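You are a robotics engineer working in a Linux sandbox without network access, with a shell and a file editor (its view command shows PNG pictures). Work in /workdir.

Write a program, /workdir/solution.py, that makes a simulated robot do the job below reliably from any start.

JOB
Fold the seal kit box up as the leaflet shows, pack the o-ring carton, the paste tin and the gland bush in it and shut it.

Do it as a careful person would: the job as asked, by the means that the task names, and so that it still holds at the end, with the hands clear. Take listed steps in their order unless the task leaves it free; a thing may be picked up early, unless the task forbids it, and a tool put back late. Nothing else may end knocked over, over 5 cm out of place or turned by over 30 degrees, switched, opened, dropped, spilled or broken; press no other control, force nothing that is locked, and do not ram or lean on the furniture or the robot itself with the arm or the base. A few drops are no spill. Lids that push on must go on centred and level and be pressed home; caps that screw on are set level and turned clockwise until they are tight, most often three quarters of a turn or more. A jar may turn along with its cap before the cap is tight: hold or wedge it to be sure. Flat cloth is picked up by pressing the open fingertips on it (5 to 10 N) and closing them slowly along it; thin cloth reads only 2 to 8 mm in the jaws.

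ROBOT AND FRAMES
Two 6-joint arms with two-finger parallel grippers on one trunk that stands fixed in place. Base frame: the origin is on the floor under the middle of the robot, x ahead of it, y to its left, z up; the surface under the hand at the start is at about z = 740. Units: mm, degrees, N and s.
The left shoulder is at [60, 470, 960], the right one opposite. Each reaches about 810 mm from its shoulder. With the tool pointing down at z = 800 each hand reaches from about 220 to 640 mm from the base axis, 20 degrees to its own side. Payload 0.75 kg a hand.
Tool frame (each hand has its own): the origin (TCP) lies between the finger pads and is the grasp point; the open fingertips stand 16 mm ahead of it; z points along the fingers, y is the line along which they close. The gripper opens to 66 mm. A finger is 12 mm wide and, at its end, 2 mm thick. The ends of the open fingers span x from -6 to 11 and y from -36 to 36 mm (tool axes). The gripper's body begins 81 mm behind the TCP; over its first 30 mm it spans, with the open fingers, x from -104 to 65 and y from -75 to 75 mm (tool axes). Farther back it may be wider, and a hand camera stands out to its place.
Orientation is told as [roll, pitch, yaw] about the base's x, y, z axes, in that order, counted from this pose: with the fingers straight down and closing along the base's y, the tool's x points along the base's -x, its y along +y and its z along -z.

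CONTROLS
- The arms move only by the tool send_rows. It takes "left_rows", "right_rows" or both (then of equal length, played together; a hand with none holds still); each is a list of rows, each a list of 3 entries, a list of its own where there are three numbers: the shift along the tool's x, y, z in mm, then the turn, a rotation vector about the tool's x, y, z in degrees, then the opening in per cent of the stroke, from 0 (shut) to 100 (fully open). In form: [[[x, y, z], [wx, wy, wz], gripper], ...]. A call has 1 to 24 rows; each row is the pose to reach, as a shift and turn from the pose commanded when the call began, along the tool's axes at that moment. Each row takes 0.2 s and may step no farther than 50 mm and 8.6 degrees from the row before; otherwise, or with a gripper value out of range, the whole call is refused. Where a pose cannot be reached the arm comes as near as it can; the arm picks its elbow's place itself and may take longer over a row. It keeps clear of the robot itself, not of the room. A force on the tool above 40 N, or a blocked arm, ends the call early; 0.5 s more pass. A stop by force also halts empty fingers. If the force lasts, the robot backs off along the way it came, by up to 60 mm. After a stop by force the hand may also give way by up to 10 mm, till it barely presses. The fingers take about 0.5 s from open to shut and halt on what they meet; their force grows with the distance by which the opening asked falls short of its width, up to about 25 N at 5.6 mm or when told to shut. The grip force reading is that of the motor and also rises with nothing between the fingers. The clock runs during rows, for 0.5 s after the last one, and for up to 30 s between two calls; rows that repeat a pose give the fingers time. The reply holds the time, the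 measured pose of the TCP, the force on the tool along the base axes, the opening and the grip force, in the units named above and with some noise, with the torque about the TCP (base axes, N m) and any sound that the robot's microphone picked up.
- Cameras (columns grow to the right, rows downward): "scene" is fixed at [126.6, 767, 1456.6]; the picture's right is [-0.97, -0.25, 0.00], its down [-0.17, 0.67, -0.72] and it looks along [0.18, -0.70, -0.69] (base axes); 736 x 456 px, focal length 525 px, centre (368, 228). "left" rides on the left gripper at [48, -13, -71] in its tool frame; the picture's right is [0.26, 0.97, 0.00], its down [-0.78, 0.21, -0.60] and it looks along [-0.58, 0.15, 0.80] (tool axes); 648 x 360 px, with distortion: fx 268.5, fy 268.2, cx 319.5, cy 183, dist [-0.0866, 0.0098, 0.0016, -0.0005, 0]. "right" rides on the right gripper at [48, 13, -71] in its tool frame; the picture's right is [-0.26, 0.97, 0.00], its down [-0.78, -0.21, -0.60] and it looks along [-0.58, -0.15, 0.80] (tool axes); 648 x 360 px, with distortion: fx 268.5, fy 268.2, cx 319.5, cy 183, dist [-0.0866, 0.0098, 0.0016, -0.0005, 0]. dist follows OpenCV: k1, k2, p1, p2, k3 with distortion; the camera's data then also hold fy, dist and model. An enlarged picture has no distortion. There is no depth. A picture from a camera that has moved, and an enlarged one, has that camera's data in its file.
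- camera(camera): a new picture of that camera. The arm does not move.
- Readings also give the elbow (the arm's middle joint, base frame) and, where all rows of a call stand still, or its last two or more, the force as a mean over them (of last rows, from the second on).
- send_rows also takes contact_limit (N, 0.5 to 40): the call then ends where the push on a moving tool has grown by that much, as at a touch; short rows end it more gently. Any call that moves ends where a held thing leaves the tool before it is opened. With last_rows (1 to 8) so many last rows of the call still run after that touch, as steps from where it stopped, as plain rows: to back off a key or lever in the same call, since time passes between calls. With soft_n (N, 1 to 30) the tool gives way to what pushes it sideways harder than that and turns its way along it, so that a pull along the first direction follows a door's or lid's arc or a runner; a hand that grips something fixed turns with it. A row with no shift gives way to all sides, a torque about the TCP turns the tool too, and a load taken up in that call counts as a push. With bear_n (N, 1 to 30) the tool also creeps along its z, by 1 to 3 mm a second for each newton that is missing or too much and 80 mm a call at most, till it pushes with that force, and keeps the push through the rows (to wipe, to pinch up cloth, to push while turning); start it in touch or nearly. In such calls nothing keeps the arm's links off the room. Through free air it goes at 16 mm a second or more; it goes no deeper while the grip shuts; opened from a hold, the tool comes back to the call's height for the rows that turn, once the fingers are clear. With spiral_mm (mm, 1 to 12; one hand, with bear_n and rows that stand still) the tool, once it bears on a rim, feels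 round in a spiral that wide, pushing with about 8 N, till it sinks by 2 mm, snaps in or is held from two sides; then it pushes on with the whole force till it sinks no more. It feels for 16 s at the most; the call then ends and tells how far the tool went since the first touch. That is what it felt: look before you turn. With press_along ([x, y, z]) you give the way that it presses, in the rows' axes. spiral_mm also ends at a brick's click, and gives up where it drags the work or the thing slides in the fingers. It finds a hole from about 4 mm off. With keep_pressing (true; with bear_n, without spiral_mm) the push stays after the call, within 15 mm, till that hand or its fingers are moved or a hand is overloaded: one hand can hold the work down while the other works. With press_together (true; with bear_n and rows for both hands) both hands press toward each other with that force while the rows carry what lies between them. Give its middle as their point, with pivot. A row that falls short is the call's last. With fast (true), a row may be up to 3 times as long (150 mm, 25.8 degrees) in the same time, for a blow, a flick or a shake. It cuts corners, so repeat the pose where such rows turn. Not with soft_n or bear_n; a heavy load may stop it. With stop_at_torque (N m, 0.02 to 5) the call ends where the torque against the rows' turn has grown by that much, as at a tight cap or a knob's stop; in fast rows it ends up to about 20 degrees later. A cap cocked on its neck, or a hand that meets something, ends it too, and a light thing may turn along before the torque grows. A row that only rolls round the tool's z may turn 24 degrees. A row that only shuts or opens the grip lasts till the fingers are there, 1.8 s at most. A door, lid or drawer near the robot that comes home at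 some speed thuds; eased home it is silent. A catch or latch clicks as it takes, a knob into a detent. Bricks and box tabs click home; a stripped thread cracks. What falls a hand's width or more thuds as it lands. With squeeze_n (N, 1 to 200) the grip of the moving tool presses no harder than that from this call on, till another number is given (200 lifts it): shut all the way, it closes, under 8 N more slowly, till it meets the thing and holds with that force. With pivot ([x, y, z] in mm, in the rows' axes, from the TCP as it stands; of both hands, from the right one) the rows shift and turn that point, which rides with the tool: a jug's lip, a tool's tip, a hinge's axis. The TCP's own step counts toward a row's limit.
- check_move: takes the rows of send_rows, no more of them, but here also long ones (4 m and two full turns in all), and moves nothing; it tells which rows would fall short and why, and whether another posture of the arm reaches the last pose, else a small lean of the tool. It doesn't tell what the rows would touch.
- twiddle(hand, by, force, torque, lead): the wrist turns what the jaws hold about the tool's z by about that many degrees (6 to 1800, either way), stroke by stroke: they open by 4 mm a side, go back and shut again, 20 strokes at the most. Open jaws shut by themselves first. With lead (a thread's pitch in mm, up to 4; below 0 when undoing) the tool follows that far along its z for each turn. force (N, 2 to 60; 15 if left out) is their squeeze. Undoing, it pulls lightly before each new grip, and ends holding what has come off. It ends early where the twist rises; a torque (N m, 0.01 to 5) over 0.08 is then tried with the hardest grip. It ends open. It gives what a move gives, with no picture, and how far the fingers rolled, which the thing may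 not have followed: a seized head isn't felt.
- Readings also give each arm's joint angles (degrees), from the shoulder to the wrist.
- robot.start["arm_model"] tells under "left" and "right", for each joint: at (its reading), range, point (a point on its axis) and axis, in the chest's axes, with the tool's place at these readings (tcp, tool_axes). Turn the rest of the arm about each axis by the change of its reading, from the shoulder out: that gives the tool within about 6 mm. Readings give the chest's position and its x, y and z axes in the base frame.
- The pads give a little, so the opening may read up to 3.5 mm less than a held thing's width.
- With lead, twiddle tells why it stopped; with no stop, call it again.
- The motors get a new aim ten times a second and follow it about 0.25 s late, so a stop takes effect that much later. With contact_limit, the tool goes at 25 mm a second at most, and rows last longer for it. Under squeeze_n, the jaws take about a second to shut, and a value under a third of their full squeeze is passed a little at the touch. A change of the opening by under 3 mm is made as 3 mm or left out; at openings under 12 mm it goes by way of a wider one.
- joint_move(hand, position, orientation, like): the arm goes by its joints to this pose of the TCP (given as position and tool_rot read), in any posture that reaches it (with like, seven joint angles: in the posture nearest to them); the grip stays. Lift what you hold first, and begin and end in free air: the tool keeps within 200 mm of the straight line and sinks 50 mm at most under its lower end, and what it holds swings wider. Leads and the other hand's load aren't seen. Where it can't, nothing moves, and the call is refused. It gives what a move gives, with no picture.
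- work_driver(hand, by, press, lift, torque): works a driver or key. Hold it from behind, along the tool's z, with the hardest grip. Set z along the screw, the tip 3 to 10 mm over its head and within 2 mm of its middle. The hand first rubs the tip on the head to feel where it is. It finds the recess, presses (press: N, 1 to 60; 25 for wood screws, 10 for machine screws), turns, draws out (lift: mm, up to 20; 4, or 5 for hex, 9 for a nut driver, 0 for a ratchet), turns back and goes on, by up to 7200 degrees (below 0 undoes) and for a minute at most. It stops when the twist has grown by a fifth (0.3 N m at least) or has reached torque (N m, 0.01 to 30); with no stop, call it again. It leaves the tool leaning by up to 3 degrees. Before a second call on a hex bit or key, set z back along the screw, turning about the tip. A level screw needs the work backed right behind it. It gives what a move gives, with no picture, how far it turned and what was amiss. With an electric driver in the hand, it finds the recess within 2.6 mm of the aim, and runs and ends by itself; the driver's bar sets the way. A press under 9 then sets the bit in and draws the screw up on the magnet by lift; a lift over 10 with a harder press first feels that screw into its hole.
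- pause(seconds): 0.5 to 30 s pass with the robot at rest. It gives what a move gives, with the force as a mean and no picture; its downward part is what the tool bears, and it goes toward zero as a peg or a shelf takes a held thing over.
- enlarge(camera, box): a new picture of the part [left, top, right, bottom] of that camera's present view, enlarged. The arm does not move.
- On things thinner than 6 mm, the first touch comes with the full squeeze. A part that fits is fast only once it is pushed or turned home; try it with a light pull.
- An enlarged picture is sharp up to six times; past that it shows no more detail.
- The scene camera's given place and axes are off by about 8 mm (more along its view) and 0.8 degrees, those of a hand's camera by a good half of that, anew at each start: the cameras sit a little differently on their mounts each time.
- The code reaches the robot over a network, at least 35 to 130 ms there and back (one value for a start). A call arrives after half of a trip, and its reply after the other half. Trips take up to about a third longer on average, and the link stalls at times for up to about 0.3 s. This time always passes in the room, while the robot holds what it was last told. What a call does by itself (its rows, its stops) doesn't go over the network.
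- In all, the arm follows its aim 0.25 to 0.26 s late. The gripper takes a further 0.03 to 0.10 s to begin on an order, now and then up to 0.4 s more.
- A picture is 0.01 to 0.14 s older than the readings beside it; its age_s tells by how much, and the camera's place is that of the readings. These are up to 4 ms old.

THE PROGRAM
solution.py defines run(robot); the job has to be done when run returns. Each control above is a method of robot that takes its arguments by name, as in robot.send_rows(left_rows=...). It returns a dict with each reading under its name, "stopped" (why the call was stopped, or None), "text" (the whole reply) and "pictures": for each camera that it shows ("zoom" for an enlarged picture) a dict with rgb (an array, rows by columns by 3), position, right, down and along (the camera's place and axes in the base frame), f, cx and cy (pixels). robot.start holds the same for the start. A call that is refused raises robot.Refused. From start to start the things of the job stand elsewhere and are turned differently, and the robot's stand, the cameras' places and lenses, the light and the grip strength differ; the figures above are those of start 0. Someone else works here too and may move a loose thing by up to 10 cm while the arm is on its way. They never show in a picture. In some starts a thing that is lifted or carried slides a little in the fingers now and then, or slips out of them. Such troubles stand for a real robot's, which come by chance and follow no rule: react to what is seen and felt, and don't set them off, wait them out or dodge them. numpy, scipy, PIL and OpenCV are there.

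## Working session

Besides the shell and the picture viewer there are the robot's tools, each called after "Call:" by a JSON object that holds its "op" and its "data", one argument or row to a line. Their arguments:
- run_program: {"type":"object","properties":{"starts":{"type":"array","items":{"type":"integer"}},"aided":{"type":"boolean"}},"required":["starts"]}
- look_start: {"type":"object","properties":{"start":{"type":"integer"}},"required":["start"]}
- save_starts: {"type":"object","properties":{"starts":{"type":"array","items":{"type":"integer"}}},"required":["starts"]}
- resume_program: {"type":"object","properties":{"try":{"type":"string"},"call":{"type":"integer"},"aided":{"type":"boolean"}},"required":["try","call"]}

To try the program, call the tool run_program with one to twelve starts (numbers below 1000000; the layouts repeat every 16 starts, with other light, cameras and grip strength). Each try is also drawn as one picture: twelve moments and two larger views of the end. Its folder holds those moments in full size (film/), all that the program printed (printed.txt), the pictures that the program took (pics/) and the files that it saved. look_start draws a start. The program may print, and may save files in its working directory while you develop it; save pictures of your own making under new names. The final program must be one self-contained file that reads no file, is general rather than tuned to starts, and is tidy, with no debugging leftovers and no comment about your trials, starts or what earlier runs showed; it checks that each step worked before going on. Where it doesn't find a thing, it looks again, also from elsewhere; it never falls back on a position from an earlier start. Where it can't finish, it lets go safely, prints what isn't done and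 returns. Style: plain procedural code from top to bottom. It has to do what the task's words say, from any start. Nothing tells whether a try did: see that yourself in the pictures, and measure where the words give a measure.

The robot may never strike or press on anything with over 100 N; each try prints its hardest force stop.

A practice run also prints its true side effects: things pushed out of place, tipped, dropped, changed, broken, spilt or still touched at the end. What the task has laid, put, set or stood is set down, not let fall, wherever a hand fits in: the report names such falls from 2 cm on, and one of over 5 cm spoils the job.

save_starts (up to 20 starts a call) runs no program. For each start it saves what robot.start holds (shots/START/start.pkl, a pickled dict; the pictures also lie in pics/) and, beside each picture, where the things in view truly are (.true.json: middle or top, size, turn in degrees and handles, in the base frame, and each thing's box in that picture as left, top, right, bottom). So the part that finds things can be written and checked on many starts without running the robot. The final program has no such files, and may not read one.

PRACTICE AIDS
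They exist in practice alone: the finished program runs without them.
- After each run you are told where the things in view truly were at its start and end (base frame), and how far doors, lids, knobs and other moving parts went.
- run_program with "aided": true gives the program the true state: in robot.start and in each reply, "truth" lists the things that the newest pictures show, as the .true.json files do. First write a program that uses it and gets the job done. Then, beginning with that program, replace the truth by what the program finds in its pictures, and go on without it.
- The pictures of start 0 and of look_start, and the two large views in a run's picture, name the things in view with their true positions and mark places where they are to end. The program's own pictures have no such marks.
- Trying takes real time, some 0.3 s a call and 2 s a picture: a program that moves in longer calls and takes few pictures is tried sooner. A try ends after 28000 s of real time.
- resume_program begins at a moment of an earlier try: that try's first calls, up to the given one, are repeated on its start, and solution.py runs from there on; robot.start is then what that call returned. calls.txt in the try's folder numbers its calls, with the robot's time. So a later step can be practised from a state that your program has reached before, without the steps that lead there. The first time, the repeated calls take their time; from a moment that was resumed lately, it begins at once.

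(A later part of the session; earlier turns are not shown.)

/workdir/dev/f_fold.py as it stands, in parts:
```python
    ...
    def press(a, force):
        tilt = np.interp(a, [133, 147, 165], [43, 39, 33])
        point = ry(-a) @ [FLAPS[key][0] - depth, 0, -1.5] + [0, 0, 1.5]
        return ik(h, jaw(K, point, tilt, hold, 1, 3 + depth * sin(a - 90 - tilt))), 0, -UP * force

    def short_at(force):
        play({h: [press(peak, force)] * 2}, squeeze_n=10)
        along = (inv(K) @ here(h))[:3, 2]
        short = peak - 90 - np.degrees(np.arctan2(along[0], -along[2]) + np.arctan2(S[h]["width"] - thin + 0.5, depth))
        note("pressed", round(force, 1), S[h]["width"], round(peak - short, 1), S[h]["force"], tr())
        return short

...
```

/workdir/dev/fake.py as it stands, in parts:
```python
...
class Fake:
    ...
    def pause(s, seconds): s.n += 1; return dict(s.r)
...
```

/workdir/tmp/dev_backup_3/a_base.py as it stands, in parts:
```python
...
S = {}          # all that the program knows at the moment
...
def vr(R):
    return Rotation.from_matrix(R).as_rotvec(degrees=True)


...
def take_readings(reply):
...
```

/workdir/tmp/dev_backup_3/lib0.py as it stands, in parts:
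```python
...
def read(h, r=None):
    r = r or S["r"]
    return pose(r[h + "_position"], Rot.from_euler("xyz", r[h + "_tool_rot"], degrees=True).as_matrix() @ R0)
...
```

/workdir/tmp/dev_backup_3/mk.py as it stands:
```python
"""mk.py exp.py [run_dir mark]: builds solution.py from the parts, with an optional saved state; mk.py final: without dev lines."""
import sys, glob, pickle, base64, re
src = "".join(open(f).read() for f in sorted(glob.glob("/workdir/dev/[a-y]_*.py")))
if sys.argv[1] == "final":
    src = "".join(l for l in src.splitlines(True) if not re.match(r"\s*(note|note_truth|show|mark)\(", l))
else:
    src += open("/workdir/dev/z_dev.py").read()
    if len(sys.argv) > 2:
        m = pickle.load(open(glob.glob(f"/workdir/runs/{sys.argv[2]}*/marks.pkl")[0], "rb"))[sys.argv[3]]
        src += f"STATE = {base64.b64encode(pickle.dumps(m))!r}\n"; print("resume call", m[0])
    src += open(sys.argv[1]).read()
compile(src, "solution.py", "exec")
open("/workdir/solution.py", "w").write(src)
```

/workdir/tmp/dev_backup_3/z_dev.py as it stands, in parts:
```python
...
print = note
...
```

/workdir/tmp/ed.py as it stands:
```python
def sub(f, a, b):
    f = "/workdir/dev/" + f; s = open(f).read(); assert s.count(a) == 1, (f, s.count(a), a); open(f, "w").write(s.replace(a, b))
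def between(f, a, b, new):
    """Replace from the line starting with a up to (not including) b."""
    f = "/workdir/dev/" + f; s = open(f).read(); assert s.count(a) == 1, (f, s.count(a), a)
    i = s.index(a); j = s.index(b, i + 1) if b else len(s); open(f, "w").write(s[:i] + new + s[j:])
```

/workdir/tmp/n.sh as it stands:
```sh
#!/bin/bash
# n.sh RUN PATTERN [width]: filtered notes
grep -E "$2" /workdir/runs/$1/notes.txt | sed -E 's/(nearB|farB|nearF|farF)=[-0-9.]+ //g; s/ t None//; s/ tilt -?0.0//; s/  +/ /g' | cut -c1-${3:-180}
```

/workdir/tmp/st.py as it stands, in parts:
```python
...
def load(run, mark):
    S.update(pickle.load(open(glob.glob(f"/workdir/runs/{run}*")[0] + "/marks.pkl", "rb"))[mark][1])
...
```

View /workdir/runs/067_start98/film.png

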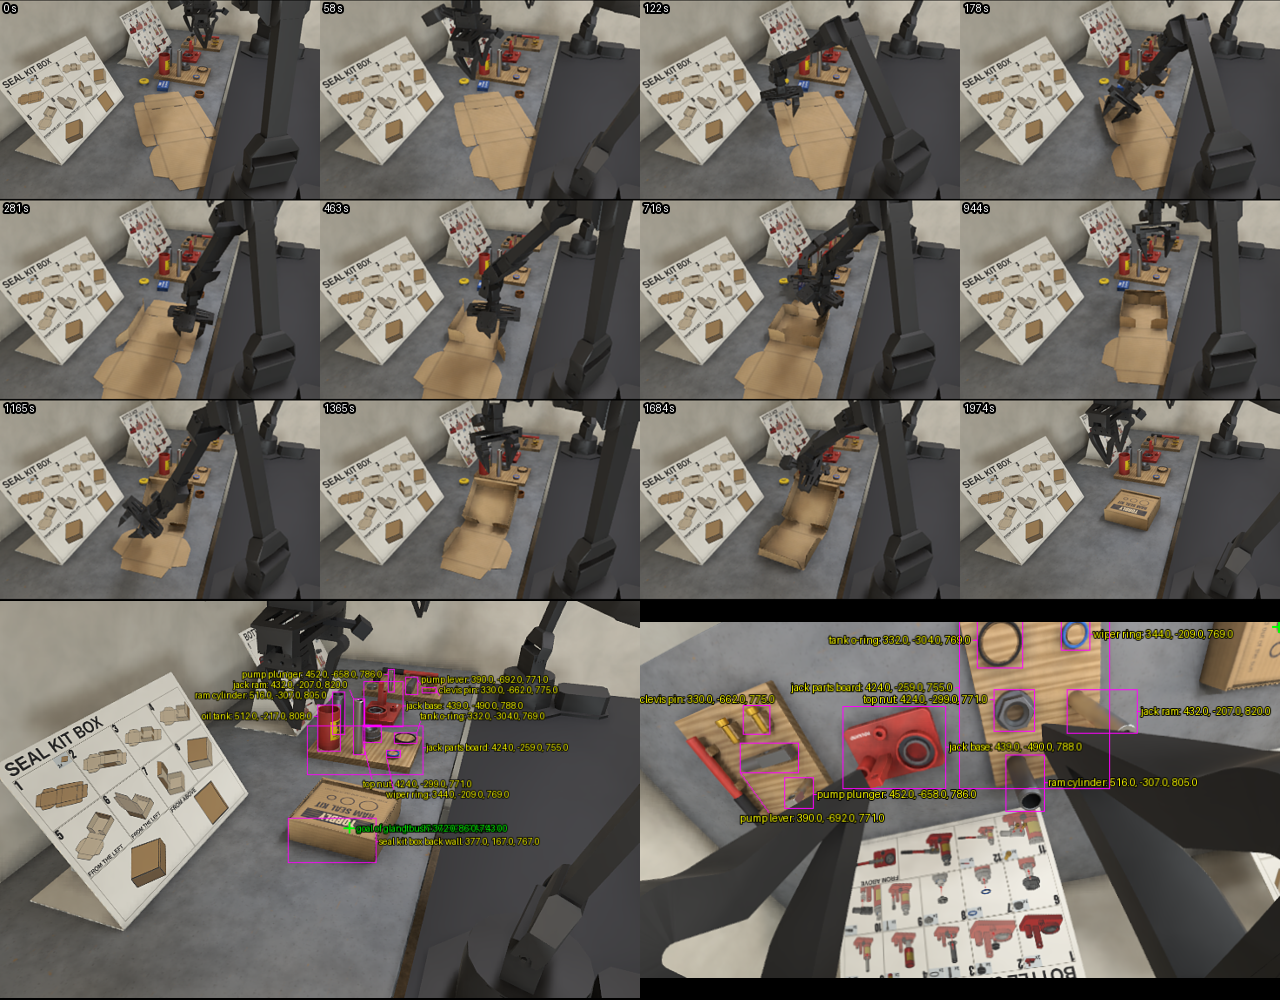

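```bash
cd /workdir && tmp/n.sh 067_start98 "pinch:|^pressed|^look" 250 | sed -E 's/(near|far|top|inner|front|back)=[-0-9.]+ //g; s/box \[[-0-9., ]+\] [-0-9.]+ t[0-9]+//' | cut -c1-150 | head -60
```

```text
far pinch: width 2.0 depth 14 
look 18 far call 393 clear 0.80 box [342.8 82.1 740. ] 19.0 || OFF -0.3 0.4 -0.5 top:39/56 inner:51/38
look 19 inner call 432 clear 0.76 box [343.9 82.1 740. ] 19.5 || OFF 0.1 -0.6 -0.2 top:90/80 inner:90/99
look 20 inner call 450 clear 0.76 box [343.6 81.8 740. ] 19.5 || OFF -0.1 -0.7 -0.2 
far pinch: width 2.0 depth 14 
look 21 far call 461 clear 0.76 box [388.8 69.1 740. ] 2.5 || OFF 0.4 -1.4 -0.2 
look 22 back call 474 clear 0.76 box [389.2 95.6 792.3] 1.9 tilt 39.6 || OFF -0.5 -0.5 -0.3 
look 23 far wing call 492 clear 0.77 box [389.5 94.9 791.3] 2.9 tilt 38.7 farW=8 || OFF -0.3 -0.5 -0.3 
look 24 far wing call 503 clear 0.77 box [388.6 94.5 790.9] 3.6 tilt 38.3 farW=23 || OFF -0.5 -1.2 -0.3 
far wing pinch: width 4.9 depth 12 nearW=0.8 farW=64.7 
pressed 10 6.5 149.1 [-5.8 3.8 15.2] nearW=0.8 farW=149.1 
pressed 6 5.5 145.6 [-0.9 1. 5.9] nearW=0.8 farW=144.5 
pressed 6.0 4.8 142.7 [-2.3 1.5 5.7] nearW=0.8 farW=142.7 
pressed 6.0 4.5 141.5 [-1.3 2.8 5.6] nearW=0.8 farW=141.6 
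pressed 6.0 4.4 141.1 [-1.9 2.3 6.7] nearW=0.8 farW=140.7 
pressed 6.0 4.2 140.3 [-1.6 2.6 7.2] nearW=0.8 farW=140.0 
pressed 6.0 4.2 140.3 [-2. 3.9 6.3] nearW=0.8 farW=139.5 
look 25 far wing call 531 clear 0.75 box [382.1 96.5 788.8] 2.7 tilt 36.5 farW=81 || OFF 0.1 -0.1 -0.0 
far wing pinch: width 2.0 depth 14 nearW=0.8 farW=80.8 
pressed 10 6.2 145.4 [-2.6 3.3 13.5] nearW=0.8 farW=146.9 
pressed 13 10.5 158.3 [0.8 1. 9.4] nearW=0.8 farW=161.7 
pressed 9 8.5 152.8 [0.1 1.1 1.5] nearW=0.8 farW=154.9 
pressed 9.0 8.5 152.8 [-0.1 1.6 2.1] nearW=0.8 farW=154.3 
pressed 9.0 8.2 151.8 [-0.9 1.3 3. ] nearW=0.8 farW=153.7 
pressed 9.0 8.1 151.5 [-0.4 0.9 1.5] nearW=0.8 farW=153.3 
pressed 9.0 8.1 151.5 [0.4 1.3 1.8] nearW=0.8 farW=152.8 
pressed 9.0 7.9 150.9 [0. 1.1 2.4] nearW=0.8 farW=152.3 
look 26 far wing call 562 clear 0.75 box [376. 100.3 788.1] 2.1 tilt 35.9 farW=91 || OFF 0.3 -0.5 -0.0 
look 27 near wing call 580 clear 0.76 box [373.9 93.8 787.1] -0.7 tilt 35.0 nearW=6 farW=92 || OFF 0.3 -0.4 -0.1 nearW:6/1
look 28 near wing call 593 clear 0.76 box [373.3 93.5 787.2] -0.6 tilt 35.1 nearW=17 farW=93 || OFF -0.0 -0.9 -0.2 
far wing pinch: width 2.0 depth 14 nearW=18.0 farW=95.9 
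look 29 far wing call 606 clear 0.76 box [381.7 93.7 786.2] -1.8 tilt 34.3 nearW=18 farW=92 || OFF -0.2 -0.3 -0.2 
near wing pinch: width 2.2 depth 9 nearW=72.3 farW=93.0 
pressed 10 4.8 144.5 [-2.4 1.1 4.3] nearW=140.8 farW=92.9 
pressed 13 5.6 148.6 [-2.3 2.1 11.5] nearW=144.5 farW=92.9 
pressed 9 5.5 148.2 [1.2 0.4 1.8] nearW=143.1 farW=92.9 
pressed 9.0 5.3 147.1 [1.2 0. 2. ] nearW=142.3 farW=92.9 
pressed 9.0 5.2 146.6 [0.1 0.9 1.6] nearW=141.6 farW=92.9 
pressed 9.0 5.1 146.0 [0.5 0.3 2.1] nearW=141.1 farW=92.9 
pressed 9.0 4.9 144.8 [0.1 1.8 2. ] nearW=140.7 farW=92.9 
pressed 9.0 4.9 144.8 [0.2 1. 2.7] nearW=140.3 farW=92.9 
look 30 near wing call 637 clear 0.76 box [378.1 93.7 785. ] -2.8 tilt 33.3 nearW=83 farW=91 || OFF 0.2 -0.3 -0.2 
near wing pinch: width 2.0 depth 14 nearW=79.5 lid=-1.8 farW=92.9 
pressed 10 8.1 148.1 [ 4.2 -2.2 8.1] nearW=152.1 farW=92.9 
pressed 13 8.7 149.7 [-0.2 -0.4 15.9] nearW=155.5 farW=92.9 
pressed 16 10.0 153.6 [ 2.8 -0.5 15.9] nearW=160.2 farW=92.9 
pressed 12 10.1 154.0 [ 6. -2.2 4.7] nearW=159.6 farW=92.9 
pressed 12.0 9.9 153.5 [ 1.8 -0.9 4.9] nearW=158.5 farW=92.9 
pressed 12.0 9.8 153.2 [ 1.6 -1.1 5.9] nearW=158.2 farW=92.9 
pressed 12.0 9.8 153.2 [ 2.4 -1.2 5.5] nearW=157.9 farW=92.9 
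pressed 12.0 9.8 153.2 [ 3.6 -0.4 5.1] nearW=157.7 farW=92.9 
pressed 12.0 9.6 152.6 [ 3.2 -0.5 5.3] nearW=157.6 farW=92.9 
look 31 near wing call 669 clear 0.77 box [373.7 96. 785.6] -4.3 tilt 33.7 nearW=89 farW=92 || OFF -0.0 -0.7 -0.1 
look 32 flap call 690 clear 0.77 box [375.2 99.9 786.8] -3.8 tilt 34.8 flap=25 nearW=89 farW=92 || OFF -0.1 -0.4 -0.1 
flap pinch: width 2.1 depth 14 nearW=89.7 lid=0.6 flap=76.5 farW=92.9 
pressed 10 3.8 138.5 [-1. -3.4 12.9] nearW=89.7 flap=139.5 farW=92.9 
pressed 6 2.9 135.3 [ 0.5 -1.4 1.4] nearW=89.7 flap=133.6 farW=92.9 
pressed 6.0 2.6 134.0 [ 0.4 -1.1 1.7] nearW=89.7 flap=132.8 farW=92.9 
pressed 6.0 2.6 133.9 [-1. -0.5 1.9] nearW=89.7 flap=132.2 farW=92.9 
pressed 6.0 2.5 133.5 [0.1 0.3 2. ] nearW=89.7 flap=131.8 farW=92.9 
```

```bash
cd /workdir && tmp/n.sh 067_start98 "pinch:|^pressed|^look" 250 | sed -E 's/(near|far|top|inner|front|back|nearW|farW)=[-0-9.]+ //g; s/box \[[-0-9., ]+\] [-0-9.]+ t[0-9]+//' | cut -c1-130 | tail -n +61; tmp/n.sh 067_start98 "^#[0-9]+ (hold|lid[0-9]|before)" 250 | sed -E 's/(near|far|top|inner|front)=[-0-9.]+ //g'
```

```text
pressed 6.0 2.5 133.5 [-1. -0.3 2.3] flap=131.4 
pressed 6.0 2.5 133.4 [-1. 0.7 1.9] flap=131.2 
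look 33 flap call 718 clear 0.76 box [371.9 97.7 787.8] -4.7 tilt 35.6 flap=77 || OFF 0.1 -1.0 -0.2 
look 34 back call 731 clear 0.75 box [371.9 97.8 788.2] -4.8 tilt 36.0 flap=76 || OFF 0.1 -1.2 -0.2 
look 35 back call 742 clear 0.80 box [371.4 80.3 740. ] -4.5 flap=77 || OFF 0.2 -0.7 -0.1 
look 36 floor call 762 clear 0.77 box [371.2 80.1 740. ] -4.6 flap=77 || OFF 0.0 -0.9 -0.1 
look 37 floor call 789 clear 0.77 box [371.4 80.1 740. ] -4.6 flap=77 || OFF 0.2 -0.8 -0.1 
look 38 floor call 814 clear 0.77 box [371.4 80.1 740. ] -4.6 flap=77 || OFF 0.2 -0.8 -0.1 
look 39 lid call 854 clear 0.84 box [372.8 82.3 740. ] -4.0 lid=95 flap=87 || OFF 0.3 -0.8 -0.2 nearB:85/90 farB:85/90
#824 hold r at [ -1.6 -78. 57.6] err [-1.6 -0.5 -1.6] F [-0.9 -3.3 14.3] w 0.0 | back=37.0 box [370.0, 82.0, 741.0] -5.0 t0
#830 lid0 l at [ 1.5 231.9 94.3] err [1.5 0.3 0.5] F [ 6.2 2.7 -4.7] w 0.0 | nearW=89.7 lid=-0.6 flap=76.9 farW=92.9 box [370.0, 82.0, 741.0] -5.0 t0
#831 lid1 l at [ -3.2 177.5 151. ] err [-3.2 1.7 1.3] F [-1.2 1.7 -4.6] w 0.0 | nearW=89.7 lid=1.5 flap=76.9 farW=92.9 box [370.0, 82.0, 741.0] -5.0 t0
#832 lid2 l at [ -3.3 82.6 176.1] err [-3.3 2.4 -0.8] F [-5.7 4.2 -0.5] w 0.0 | nearW=89.7 lid=5.4 flap=76.9 farW=92.9 box [370.0, 82.0, 741.0] -5.0 t0
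#833 lid3 l at [ 0.5 29. 160.7] err [ 0.5 5.8 -1.8] F [-5.7 5.8 0.9] w 0.0 | nearW=89.7 lid=27.6 flap=76.9 farW=92.9 box [370.0, 82.0, 742.0] -5.0 t0
#834 lid4 l at [ 0.1 -16.1 124.3] err [ 0.1 3. -1.4] F [-4.9 6. 2.6] w 0.0 | nearW=89.7 lid=54.7 flap=76.9 farW=92.9 box [370.0, 82.0, 741.0] -5.0 t0
#836 before r at [ 2.2 -68.1 136.8] err [2.2 3.6 4.6] F [-4.2 -5.9 2.3] w 0.0 | nearW=89.7 lid=55.1 flap=76.9 farW=92.9 box [370.0, 82.0, 741.0] -5.0 t0
```

```bash
cd /workdir && tmp/n.sh 067_start98 "^rock|^held|^fits back" 250 | sed -E 's/(near|far|top|inner|front|nearW|farW)=[-0-9.]+ //g'; python3 - <<'EOF'
exec(open("/workdir/tmp/ed.py").read())
between("f_fold.py", "        force = min(18, next(", "        for row in (press(142", '''        enough = next((f for f in (10, 13, 16, 19, 22, 25) if short_at(f) < 1.5), 25)
        force = min(18, 0.85 * enough)
        for seconds in (1, 2.5, 2.5, 2.5, 2.5, 2.5):
            take_readings(S["robot"].pause(seconds=seconds))
            force = np.clip(force + np.clip(short_at(force) / 2, -3, 1), 2, min(18, enough))
''')
EOF
python3 dev/mk.py dev/x38.py && timeout 300 python3 dev/fake.py 7
```

```text
rock: width 8.6 box [387.0, 72.0, 742.0] 3.0 t0
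held 9.4 back=90.5 box [383.0, 172.0, 823.0] 2.0 t90
rocked 8.7 back=54.1 box [388.0, 114.0, 808.0] 2.0 t54
fits back 2 [(258, 0.76), (-2, 0.41)]
rock: width 34.1 back=36.6 box [371.0, 101.0, 790.0] -5.0 t36
rocked 34.1 back=36.6 box [371.0, 101.0, 790.0] -5.0 t36
fits back 2 [(152, 0.57), (389, 0.75)]
rock: width 8.7 back=36.9 box [371.0, 99.0, 790.0] -5.0 t37
rocked 8.6 back=37.0 box [370.0, 83.0, 742.0] -5.0 t0
fits back 2 [(461, 0.8), (269, 0.66)]
MARK pack_all call 580 t 0.0
MARK shut_box call 617 t 0.0
DONE
calls 618
```

```bash
cd /workdir && grep -nE "^ *(72[0-9]|73[0-9])\b" runs/067_start98/calls.txt | cut -c1-260 | head -24; head -3 runs/067_start98/calls.txt | cut -c1-200; grep -n "stopped" runs/067_start98/notes.txt | cut -c1-200; python3 - <<'EOF'
import pickle, numpy as np
np.set_printoptions(precision=1, suppress=True, linewidth=200)
L=pickle.load(open("/workdir/runs/067_start98/log.pkl","rb"))
for r in L:
    if 720<=r["n"]<=727: print(r["n"],r["h"],len(r["rows"]),[round(x[2]) for x in r["rows"]],r["T"][:3,3],r["F"],r["stopped"])
EOF
```

```text
720:720 1655.0 s send_rows
721:721 1656.1 s send_rows
722:722 1657.2 s send_rows
723:723 1658.5 s send_rows
724:724 1659.7 s send_rows
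725:725 1660.5 s send_rows
726:726 1662.8 s send_rows
727:727 1668.3 s send_rows
728:728 1670.1 s send_rows
729:729 1670.2 s enlarge
730:730 1672.4 s send_rows
731:731 1672.5 s enlarge
732:732 1677.4 s send_rows
733:733 1678.4 s send_rows
734:734 1679.8 s send_rows
735:735 1681.0 s send_rows
736:736 1684.2 s send_rows
737:737 1686.8 s send_rows
738:738 1689.2 s send_rows
739:739 1692.0 s send_rows
1 2.4 s send_rows
2 5.0 s send_rows
3 5.1 s camera
20:stopped: stopped in row 3 (right hand): the held thing left the tool; the commanded pose is now the measured one
720 left 2 [52, 52] [359.7  82.2 924.1] [-5.4, 4.3, 0.1] None
721 left 2 [52, 52] [357.9  74.9 912.6] [-5.5, 4.9, 0.8] None
722 left 3 [52, 52, 52] [358.3  73.3 892.2] [0.3, -1.7, 3.2] None
723 left 3 [52, 52, 52] [359.6  76.8 887.8] [0.7, -1.1, 1.8] None
724 left 3 [52, 52, 52] [358.1  79.1 883.8] [2.3, -1.6, 3.1] None
725 left 10 [52, 52, 52, 52, 52, 52, 0, 0, 0, 0] [357.9  79.2 883.6] [1.2, -2.0, 2.9] None
726 left 9 [52, 52, 52, 52, 52, 52, 52, 52, 52] [353.9 113.  921.2] [5.5, -5.1, -1.0] None
727 left 24 [100, 100, 100, 100, 100, 100, 100, 100, 100, 100, 100, 100, 100, 100, 100, 100, 100, 100, 100, 100, 100, 100, 100, 100] [ 347.6  174.2 1043.2] [-4.7, 6.1, -4.1] None
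```

```bash
cd /workdir && cat > tmp/q1.py <<'EOF'
exec(open('/workdir/tmp/st.py').read())
load("067_start98","look33")
L=pickle.load(open("/workdir/runs/067_start98/log.pkl","rb"))
for r in L:
    if 716<=r["n"]<=727 or 732<=r["n"]<=737: print(r["n"],r["h"],len(r["rows"]),"told",r["told"][:3,3],"read",r["T"][:3,3],"rot err",vr(r["told"][:3,:3].T@r["T"][:3,:3]),"aim",r["aim"]-S[r["h"]]["offset"],"j",np.delete(r["j"],2), "last row", np.array(r["rows"][-1][0]))
EOF
python3 tmp/q1.py; ls runs/067_start98/ | grep -v -E "view_|look_"; sed -n 1,5p runs/067_start98/printed.txt
```

```text
717 left 7 told [262.9 286.  966.9] read [265.7 282.6 977. ] rot err [-0.3 -2.5  1. ] aim [ 46.7 -24.5 136.1  -7.7  49.7   7.8] j [ 46.9 -27.4 135.7  -8.4  49.    7.1] last row [110.7  -6.8  70.7]
719 left 24 told [363.3  86.4 909.3] read [359.3  82.7 924.3] rot err [-0.7  0.9  1.8] aim [  41.9   20.   101.    36.8   45.8 -170. ] j [  42.2   17.1  100.5   37.    45.7 -170.8] last row [-176.3  -85.   122.1]
720 left 2 told [363.3  86.4 909.3] read [359.7  82.2 924.1] rot err [-0.8  0.9  1.9] aim [  41.9   20.   101.    36.8   45.8 -170. ] j [  42.2   17.3  100.3   37.1   45.8 -170.9] last row [0. 0. 0.]
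721 left 2 told [358.9  74.8 897.4] read [357.9  74.9 912.6] rot err [-0.5  1.4  1.8] aim [  42.9   22.   100.5   37.7   44.2 -170.6] j [  43.2   18.8  100.2   37.4   43.9 -171.4] last row [-3.2  3.8 16.5]
722 left 3 told [358.8  81.  872.2] read [358.3  73.3 892.2] rot err [-1.3  1.4  2.5] aim [  42.9   22.   100.5   37.7   44.2 -170.6] j [  43.    21.   101.6   40.9   41.3 -175.3] last row [ -2.2 -18.8  17.7]
723 left 3 told [357.2  85.4 866. ] read [359.6  76.8 887.8] rot err [-0.7  1.8  2.4] aim [  42.9   22.   100.5   37.7   44.2 -170.6] j [  43.    21.1  102.2   40.1   40.3 -175.3] last row [-2.4 -6.9  2.9]
724 left 3 told [353.3  86.4 863.3] read [358.1  79.1 883.8] rot err [-0.4  1.9  1.8] aim [  42.9   22.   100.5   37.7   44.2 -170.6] j [  43.    21.1  103.    40.3   39.6 -175.3] last row [-4.1 -1.7  1.9]
725 left 10 told [348.   61.6 836.2] read [357.9  79.2 883.6] rot err [0.3 2.  1. ] aim [  45.1   26.9   98.6   39.8   40.7 -171.8] j [  43.    21.1  103.1   40.3   39.6 -175.3] last row [-2.7  6.7 36.4]
726 left 9 told [351.1  98.5 879.9] read [353.9 113.  921.2] rot err [0.7 1.2 1.2] aim [  41.9   20.   101.    36.8   45.8 -170. ] j [  40.    13.5  106.    36.4   45.4 -172.2] last row [ -0.8  -6.8 -56.9]
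727 left 24 told [ 347.6  154.6 1000.9] read [ 347.6  174.2 1043.2] rot err [-1.2 -0.5 -0.1] aim [48.  19.3 75.6 -4.7 96.4  3.5] j [ 45.8  13.2  76.1   0.1  94.8 -22.6] last row [  -6.6   19.5 -131.8]
732 left 11 told [372.5  86.4 910. ] read [374.5 105.5 954.9] rot err [-0.5 -1.1  1.2] aim [41.  21.1 99.4 37.  46.8  9.3] j [38.7 14.2 98.1 33.9 52.  11.6] last row [-164.5  -41.8  121.1]
733 left 2 told [368.1  74.7 898.1] read [373.6  95.8 943.4] rot err [-0.6 -1.6  0.5] aim [42.  23.1 98.8 37.8 45.2  8.8] j [39.9 15.9 98.  34.3 49.8 11.4] last row [ 3.2 -3.8 16.5]
734 left 4 told [358.1  63.9 842.2] read [368.4  82.3 891.7] rot err [-0.1 -2.2  0.8] aim [42.  23.1 98.8 37.8 45.2  8.8] j [ 41.8  21.3 100.5  38.3  42.6   7. ] last row [10.8 20.3 53. ]
735 left 3 told [358.2  57.7 841.6] read [364.1  77.8 887.2] rot err [-0.6 -1.4  1. ] aim [42.  23.1 98.8 37.8 45.2  8.8] j [ 42.6  21.9 100.5  38.3  42.1   7. ] last row [-1.1 -4.8  3.9]
736 left 10 told [356.3  35.2 814.6] read [363.7  55.7 860.2] rot err [-0.5 -1.4  0.5] aim [44.2 27.9 97.  39.8 41.7  7.7] j [44.6 26.9 98.3 40.9 38.5  5.6] last row [-0.4 -4.1 34.9]
737 left 10 told [360.4 -17.8 734.2] read [371.2   2.2 779.1] rot err [-0.6 -1.6 -0.2] aim [58.2 55.  55.7 -5.1 70.5 52.8] j [58.6 54.2 57.2 -6.8 67.6 54.3] last row [-8.9  1.7 95.9]
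calls.txt
film
film.png
log.pkl
marks.pkl
notes.txt
pics
printed.txt
solution.py
DONE
```

```bash
cd /workdir; ls; wc -l dev/[a-z]_*.py; cat dev/a_base.py
```

```text
dev
pics
runs
shots
solution.py
start0
tmp
   289 dev/a_base.py
   134 dev/b_room.py
   107 dev/c_box.py
   357 dev/d_see.py
   224 dev/d_track.py
    57 dev/e_hold.py
   294 dev/f_fold.py
    57 dev/g_ears.py
   191 dev/h_front.py
   145 dev/i_lid.py
   151 dev/j_pack.py
   120 dev/k_job.py
    98 dev/z_dev.py
  2224 total
import re
from itertools import islice, product

import numpy as np
import cv2
from scipy.spatial.transform import Rotation

HANDS = ("left", "right")
SIDE = {"left": -1.0, "right": 1.0}
OTHER = {"left": "right", "right": "left"}
TABLE = 740.0
UP = np.array([0, 0, 1.0])
R0 = np.diag([-1.0, 1.0, -1.0])
S = {}          # all that the program knows at the moment


class Failed(Exception):
    """A step could not be done."""


# ---------------------------------------------------------------- geometry

def unit(v):
    v = np.asarray(v, float)
    return v / np.linalg.norm(v)


def sin(a):
    return np.sin(np.radians(a))


def cos(a):
    return np.cos(np.radians(a))


def rx(a):
    return np.array([[1, 0, 0], [0, cos(a), -sin(a)], [0, sin(a), cos(a)]])


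def ry(a):
    return np.array([[cos(a), 0, sin(a)], [0, 1, 0], [-sin(a), 0, cos(a)]])


def rz(a):
    return np.array([[cos(a), -sin(a), 0], [sin(a), cos(a), 0], [0, 0, 1]])


def rv(v):
    """Rotation matrix of a rotation vector in degrees."""
    return cv2.Rodrigues(np.radians(np.asarray(v, float)))[0]


def vr(R):
    return Rotation.from_matrix(R).as_rotvec(degrees=True)


def pose(p, R=np.eye(3)):
    T = np.eye(4)
    T[:3, :3], T[:3, 3] = R, p
    return T


def inv(T):
    return pose(-T[:3, :3].T @ T[:3, 3], T[:3, :3].T)


def tf(T, P):
    return np.asarray(P, float) @ T[:3, :3].T + T[:3, 3]


def delta(x):
    return pose(x[:3], rv(x[3:6]))


def yaw_of(T):
    return np.degrees(np.arctan2(T[1, 0], T[0, 0]))


def blend(A, B, s):
    return pose(A[:3, 3] * (1 - s) + B[:3, 3] * s, A[:3, :3] @ rv(vr(A[:3, :3].T @ B[:3, :3]) * s))


def apart(A, B):
    """Distance and angle between two poses."""
    c = (np.trace(A[:3, :3].T @ B[:3, :3]) - 1) / 2
    return np.linalg.norm(A[:3, 3] - B[:3, 3]), np.degrees(np.arccos(np.clip(c, -1, 1)))


def lean(bearing, tilt, roll=0.0):
    """Tool whose wrist leans toward the bearing; at roll 0 the hand camera is on the under side."""
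    return rz(bearing) @ ry(tilt) @ rz(180 + roll) @ R0


# ---------------------------------------------------------------- the arms

TOOL = np.array([[0, 0, 1.0], [0, 1, 0], [-1, 0, 0]])
UPPER, FORE, HAND = np.hypot(60, 300), 300.0, 199.8
LIMITS = np.array([[-175, 175], [-104, 70], [2, 178], [-175, 175], [-105, 126], [-175, 175.0]])
FRICTION = np.array([0.24, 0.62, 0.5, 0.2, 0.15, 0.25])     # degrees by which a joint trails its aim
SOFTNESS = np.array([0.78, 0.24, 0.255, 1.11, 0.715, 1.1])      # degrees by which it gives to 1 N m
NONE = np.zeros(3)


def chain(h, q):
    """Tool pose, and a point and the axis of every joint."""
    s = SIDE[h]
    shoulder = np.array([60, -470 * s, 960.0])
    R1 = rz(s * q[0])
    elbow = shoulder + R1 @ ry(q[1]) @ [60, 0, 300]
    R3 = R1 @ ry(q[1] + q[2] - 90)
    wrist = elbow + R3[:, 0] * FORE
    R4 = R3 @ rx(s * q[3])
    R6 = R4 @ ry(q[4]) @ rx(s * q[5])
    points = np.array([shoulder, shoulder, elbow, wrist, wrist, wrist])
    axes = np.array([[0, 0, s], R1[:, 1], R1[:, 1], s * R3[:, 0], R4[:, 1], s * R6[:, 0]])
    base = S[h]["base"]
    return base @ pose(wrist + R6[:, 0] * HAND, R6 @ TOOL), tf(base, points), axes @ base[:3, :3].T


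def fk(h, q):
    return chain(h, q)[0]


def ik(h, T, near=None):
    """Joint angles for a tool pose, with the wrist nearest to a given posture; None if out of reach."""
    s, T = SIDE[h], inv(S[h]["base"]) @ T
    d = T[:3, 3] - T[:3, 2] * HAND - [60, -470 * s, 960]
    L = np.linalg.norm(d)
    if not 100 < L < UPPER + FORE - 0.05:
        return None
    q0 = s * np.degrees(np.arctan2(d[1], d[0]))
    up = np.degrees(np.arctan2(np.hypot(d[0], d[1]), d[2]) - np.arccos((UPPER**2 + L * L - FORE**2) / (2 * UPPER * L)))
    q1 = up - np.degrees(np.arctan2(60, 300))
    q2 = up + 180 - np.degrees(np.arccos((UPPER**2 + FORE**2 - L * L) / (2 * UPPER * FORE))) - q1
    M = (rz(s * q0) @ ry(q1 + q2 - 90)).T @ T[:3, :3] @ TOOL.T
    a, b, c = np.degrees([np.arctan2(M[1, 0], -M[2, 0]), np.arccos(np.clip(M[0, 0], -1, 1)), np.arctan2(M[0, 1], M[0, 2])])
    both = (np.array([[q0, q1, q2, s * a, b, s * c], [q0, q1, q2, s * a + 180, -b, s * c + 180]]) + 180) % 360 - 180
    if near is None:
        return both[0]
    return both[np.abs(both - near)[:, 3:5].sum(1).argmin()]


def sag(h, q):
    """Degrees by which each joint gives under the arm's own weight."""
    T, points, axes = chain(h, q)
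    torque = np.zeros(6)
    for last, at, kg in ((1, points[1] + 0.65 * (points[2] - points[1]), 0.8),
                         (2, points[2] + 0.55 * (points[3] - points[2]), 0.75),
                         (5, tf(T, [-8, 0, -125]), 0.75)):
        r = at - points[:last + 1]
        torque[:last + 1] += 0.0062 * kg * (r[:, 0] * axes[:last + 1, 1] - r[:, 1] * axes[:last + 1, 0])
    return torque * SOFTNESS


def strain(h, q, push):
    """Degrees by which each joint has to be sent past its place for the fingertips to push with a force (and torque)."""
    T, points, axes = chain(h, q)
    torque = np.cross(tf(T, [4, 0, 16]) - points, push[:3]) / 1000 + (push[3:] if len(push) > 3 else 0)
    return (torque * axes).sum(1) * SOFTNESS


def read_pose(h, reply):
    return pose(reply[h + "_position"], Rotation.from_euler("xyz", reply[h + "_tool_rot"], degrees=True).as_matrix() @ R0)


def take_readings(reply):
    for h in HANDS:
        rough = np.delete(np.array(reply[h + "_joint angles"], float), 2)
        q = ik(h, S[h]["base"] @ read_pose(h, reply), rough)
        S[h]["q"] = rough if q is None else q
        S[h]["width"] = reply[h + "_width"]
        S[h]["force"] = np.array(reply[h + "_contact_force"], float)
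    S["clicks"] += sum(line.count("click") for line in reply["text"].split("\n") if line.startswith("heard"))


def here(h):
    """Where the tool truly is."""
    return fk(h, S[h]["q"] + S[h]["offset"])


def aimed(h):
    """Where the tool was last sent."""
    return fk(h, S[h]["aim"])


def begin(robot):
    S.update(robot=robot, box=pose([360, 130, TABLE]), angles=dict.fromkeys(PANELS, 0.0), items={}, picks={},
             fixtures=UNSEEN_FIXTURES, spare=0, clicks=0, clearness=0.75)
    for h in HANDS:
        picture = robot.start["pictures"][h]
        lens = dict({k: picture[k] for k in ("f", "fy", "cx", "cy", "dist")}, size=picture["rgb"].shape[1::-1])
        S[h] = {"offset": np.zeros(6), "mount": np.zeros(6), "base": np.eye(4), "lens": lens,
                "seat": inv(read_pose(h, robot.start)) @ given_pose(picture)}
    take_readings(robot.start)
    for h in HANDS:
        rebase(h)
        S[h]["grip"] = min(100.0, S[h]["width"] / 0.66)


def rebase(h):
    """Work out the pose that the motors were told from the pose where the free arm has come to rest."""
    arm = S[h]
    arm.update(told=fk(h, arm["q"] - sag(h, arm["q"])), aim=arm["q"] + arm["offset"], drag=np.zeros(6), past=np.zeros(6),
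               push=NONE, trim=NONE, unsure=False)


def follow(targets, resume, **options):
    """Send the motors through poses and openings. A stop makes the robot forget what it was told."""
    steps = {h: [(S[h]["told"], None)] for h in targets}
    for i in range(max(map(len, targets.values()))):
        now = {h: t[min(i, len(t) - 1)] for h, t in targets.items()}
        parts = int((np.array([apart(steps[h][-1][0], now[h][0]) for h in now]) / [45, 8.4]).max()) + 1
        for h, (T, grip) in now.items():
            steps[h] += [(blend(steps[h][-1][0], T, (k + 1) / parts), grip) for k in range(parts)]
    for first in range(0, len(steps[h]) - 1, 24):
        rows = {}
        for h in steps:
            start = inv(steps[h][first][0])
            moves = [(start @ T, grip) for T, grip in steps[h][first + 1:first + 25]]
            rows[h + "_rows"] = [[T[:3, 3].tolist(), vr(T[:3, :3]).tolist(), min(float(grip), 100.0)] for T, grip in moves]
            S[h]["told"] = steps[h][first + len(moves)][0]
        reply = S["robot"].send_rows(**rows, **options)
        take_readings(reply)
        if reply["stopped"]:
            note("stopped:", reply["stopped"])
            row = re.search(r"row (\d+)", reply["stopped"])
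            rest = {h: steps[h][first + int(row[1]):] if row and h in steps else [(S[h]["told"], S[h]["grip"])] for h in HANDS}
            again = resume > 0 and row and "left the tool" in reply["stopped"]
            for h in HANDS:
                arm, touching = S[h], np.any(S[h]["push"])
                if not again:
                    rebase(h)
                arm.update(told=fk(h, arm["q"] - (0.3 if touching else 1) * sag(h, arm["q"])), unsure=True)
            return bool(again) and follow(rest, resume - 1, **options)
    return True


def play(paths, resume=3, **options):
    """Run rows, given for each hand as (true joint angles, opening, push); sag and friction are made up for."""
    targets = {h: [] for h in paths}
    for h, path in paths.items():
        arm = S[h]
        for q, grip, push in path:
            past = strain(h, q, push)
            arm["drag"] = np.clip(arm["drag"] + (q + past - arm["aim"] - arm["past"]) / (0.3 * FRICTION), -1, 1)
            arm.update(aim=q, grip=grip, push=push, past=past)
            targets[h].append((pose(arm["trim"]) @ fk(h, q + past - arm["offset"] - sag(h, q) + FRICTION * arm["drag"]), grip))
    return follow(targets, resume, **options)


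def through(h, poses, grip=None, step=12.0, start=None, push=NONE):
    """Rows along straight lines through the poses."""
    grip = S[h]["grip"] if grip is None else grip
    q = S[h]["aim"] if start is None else start
    A, rows = fk(h, q), []
    for B in poses:
        far, turn = apart(A, B)
        n = int(max(1, np.ceil(far / step), np.ceil(turn / 5.5)))
        for i in range(n):
            q = ik(h, blend(A, B, (i + 1) / n), q)
            if q is None:
                raise Failed(f"the {h} hand cannot reach where it has to go")
            rows.append((q, grip, np.asarray(push, float)))
        A = B
    return rows


def swing(h, postures, grip=None):
    """Rows along straight lines in joint space through the postures."""
    grip = S[h]["grip"] if grip is None else grip
    a, rows = S[h]["aim"], []
    for b in postures:
        Ts = [fk(h, a + (b - a) * s) for s in np.linspace(0, 1, 13)]
        most = max(max(far / 32, turn / 6.3) for far, turn in map(apart, Ts, Ts[1:]))
        n = int(max(1, np.ceil(12 * most)))
        rows += [(a + (b - a) * (i + 1) / n, grip, NONE) for i in range(n)]
        a = b
    return rows


def settle(h):
    """Make up, till the next move through free air, for what the free hand has come to rest off its aim."""
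    arm, target = S[h], S[h]["aim"]
    for within in (2.0, 3.0, 3.0):
        miss = here(h)[:3, 3] - fk(h, target)[:3, 3]
        if np.linalg.norm(miss) < within:
            return
        arm.update(trim=arm["trim"] - 0.85 * miss, aim=(target + arm["q"] + arm["offset"]) / 2)
        play({h: [(target, arm["grip"], NONE)] * 3})
```

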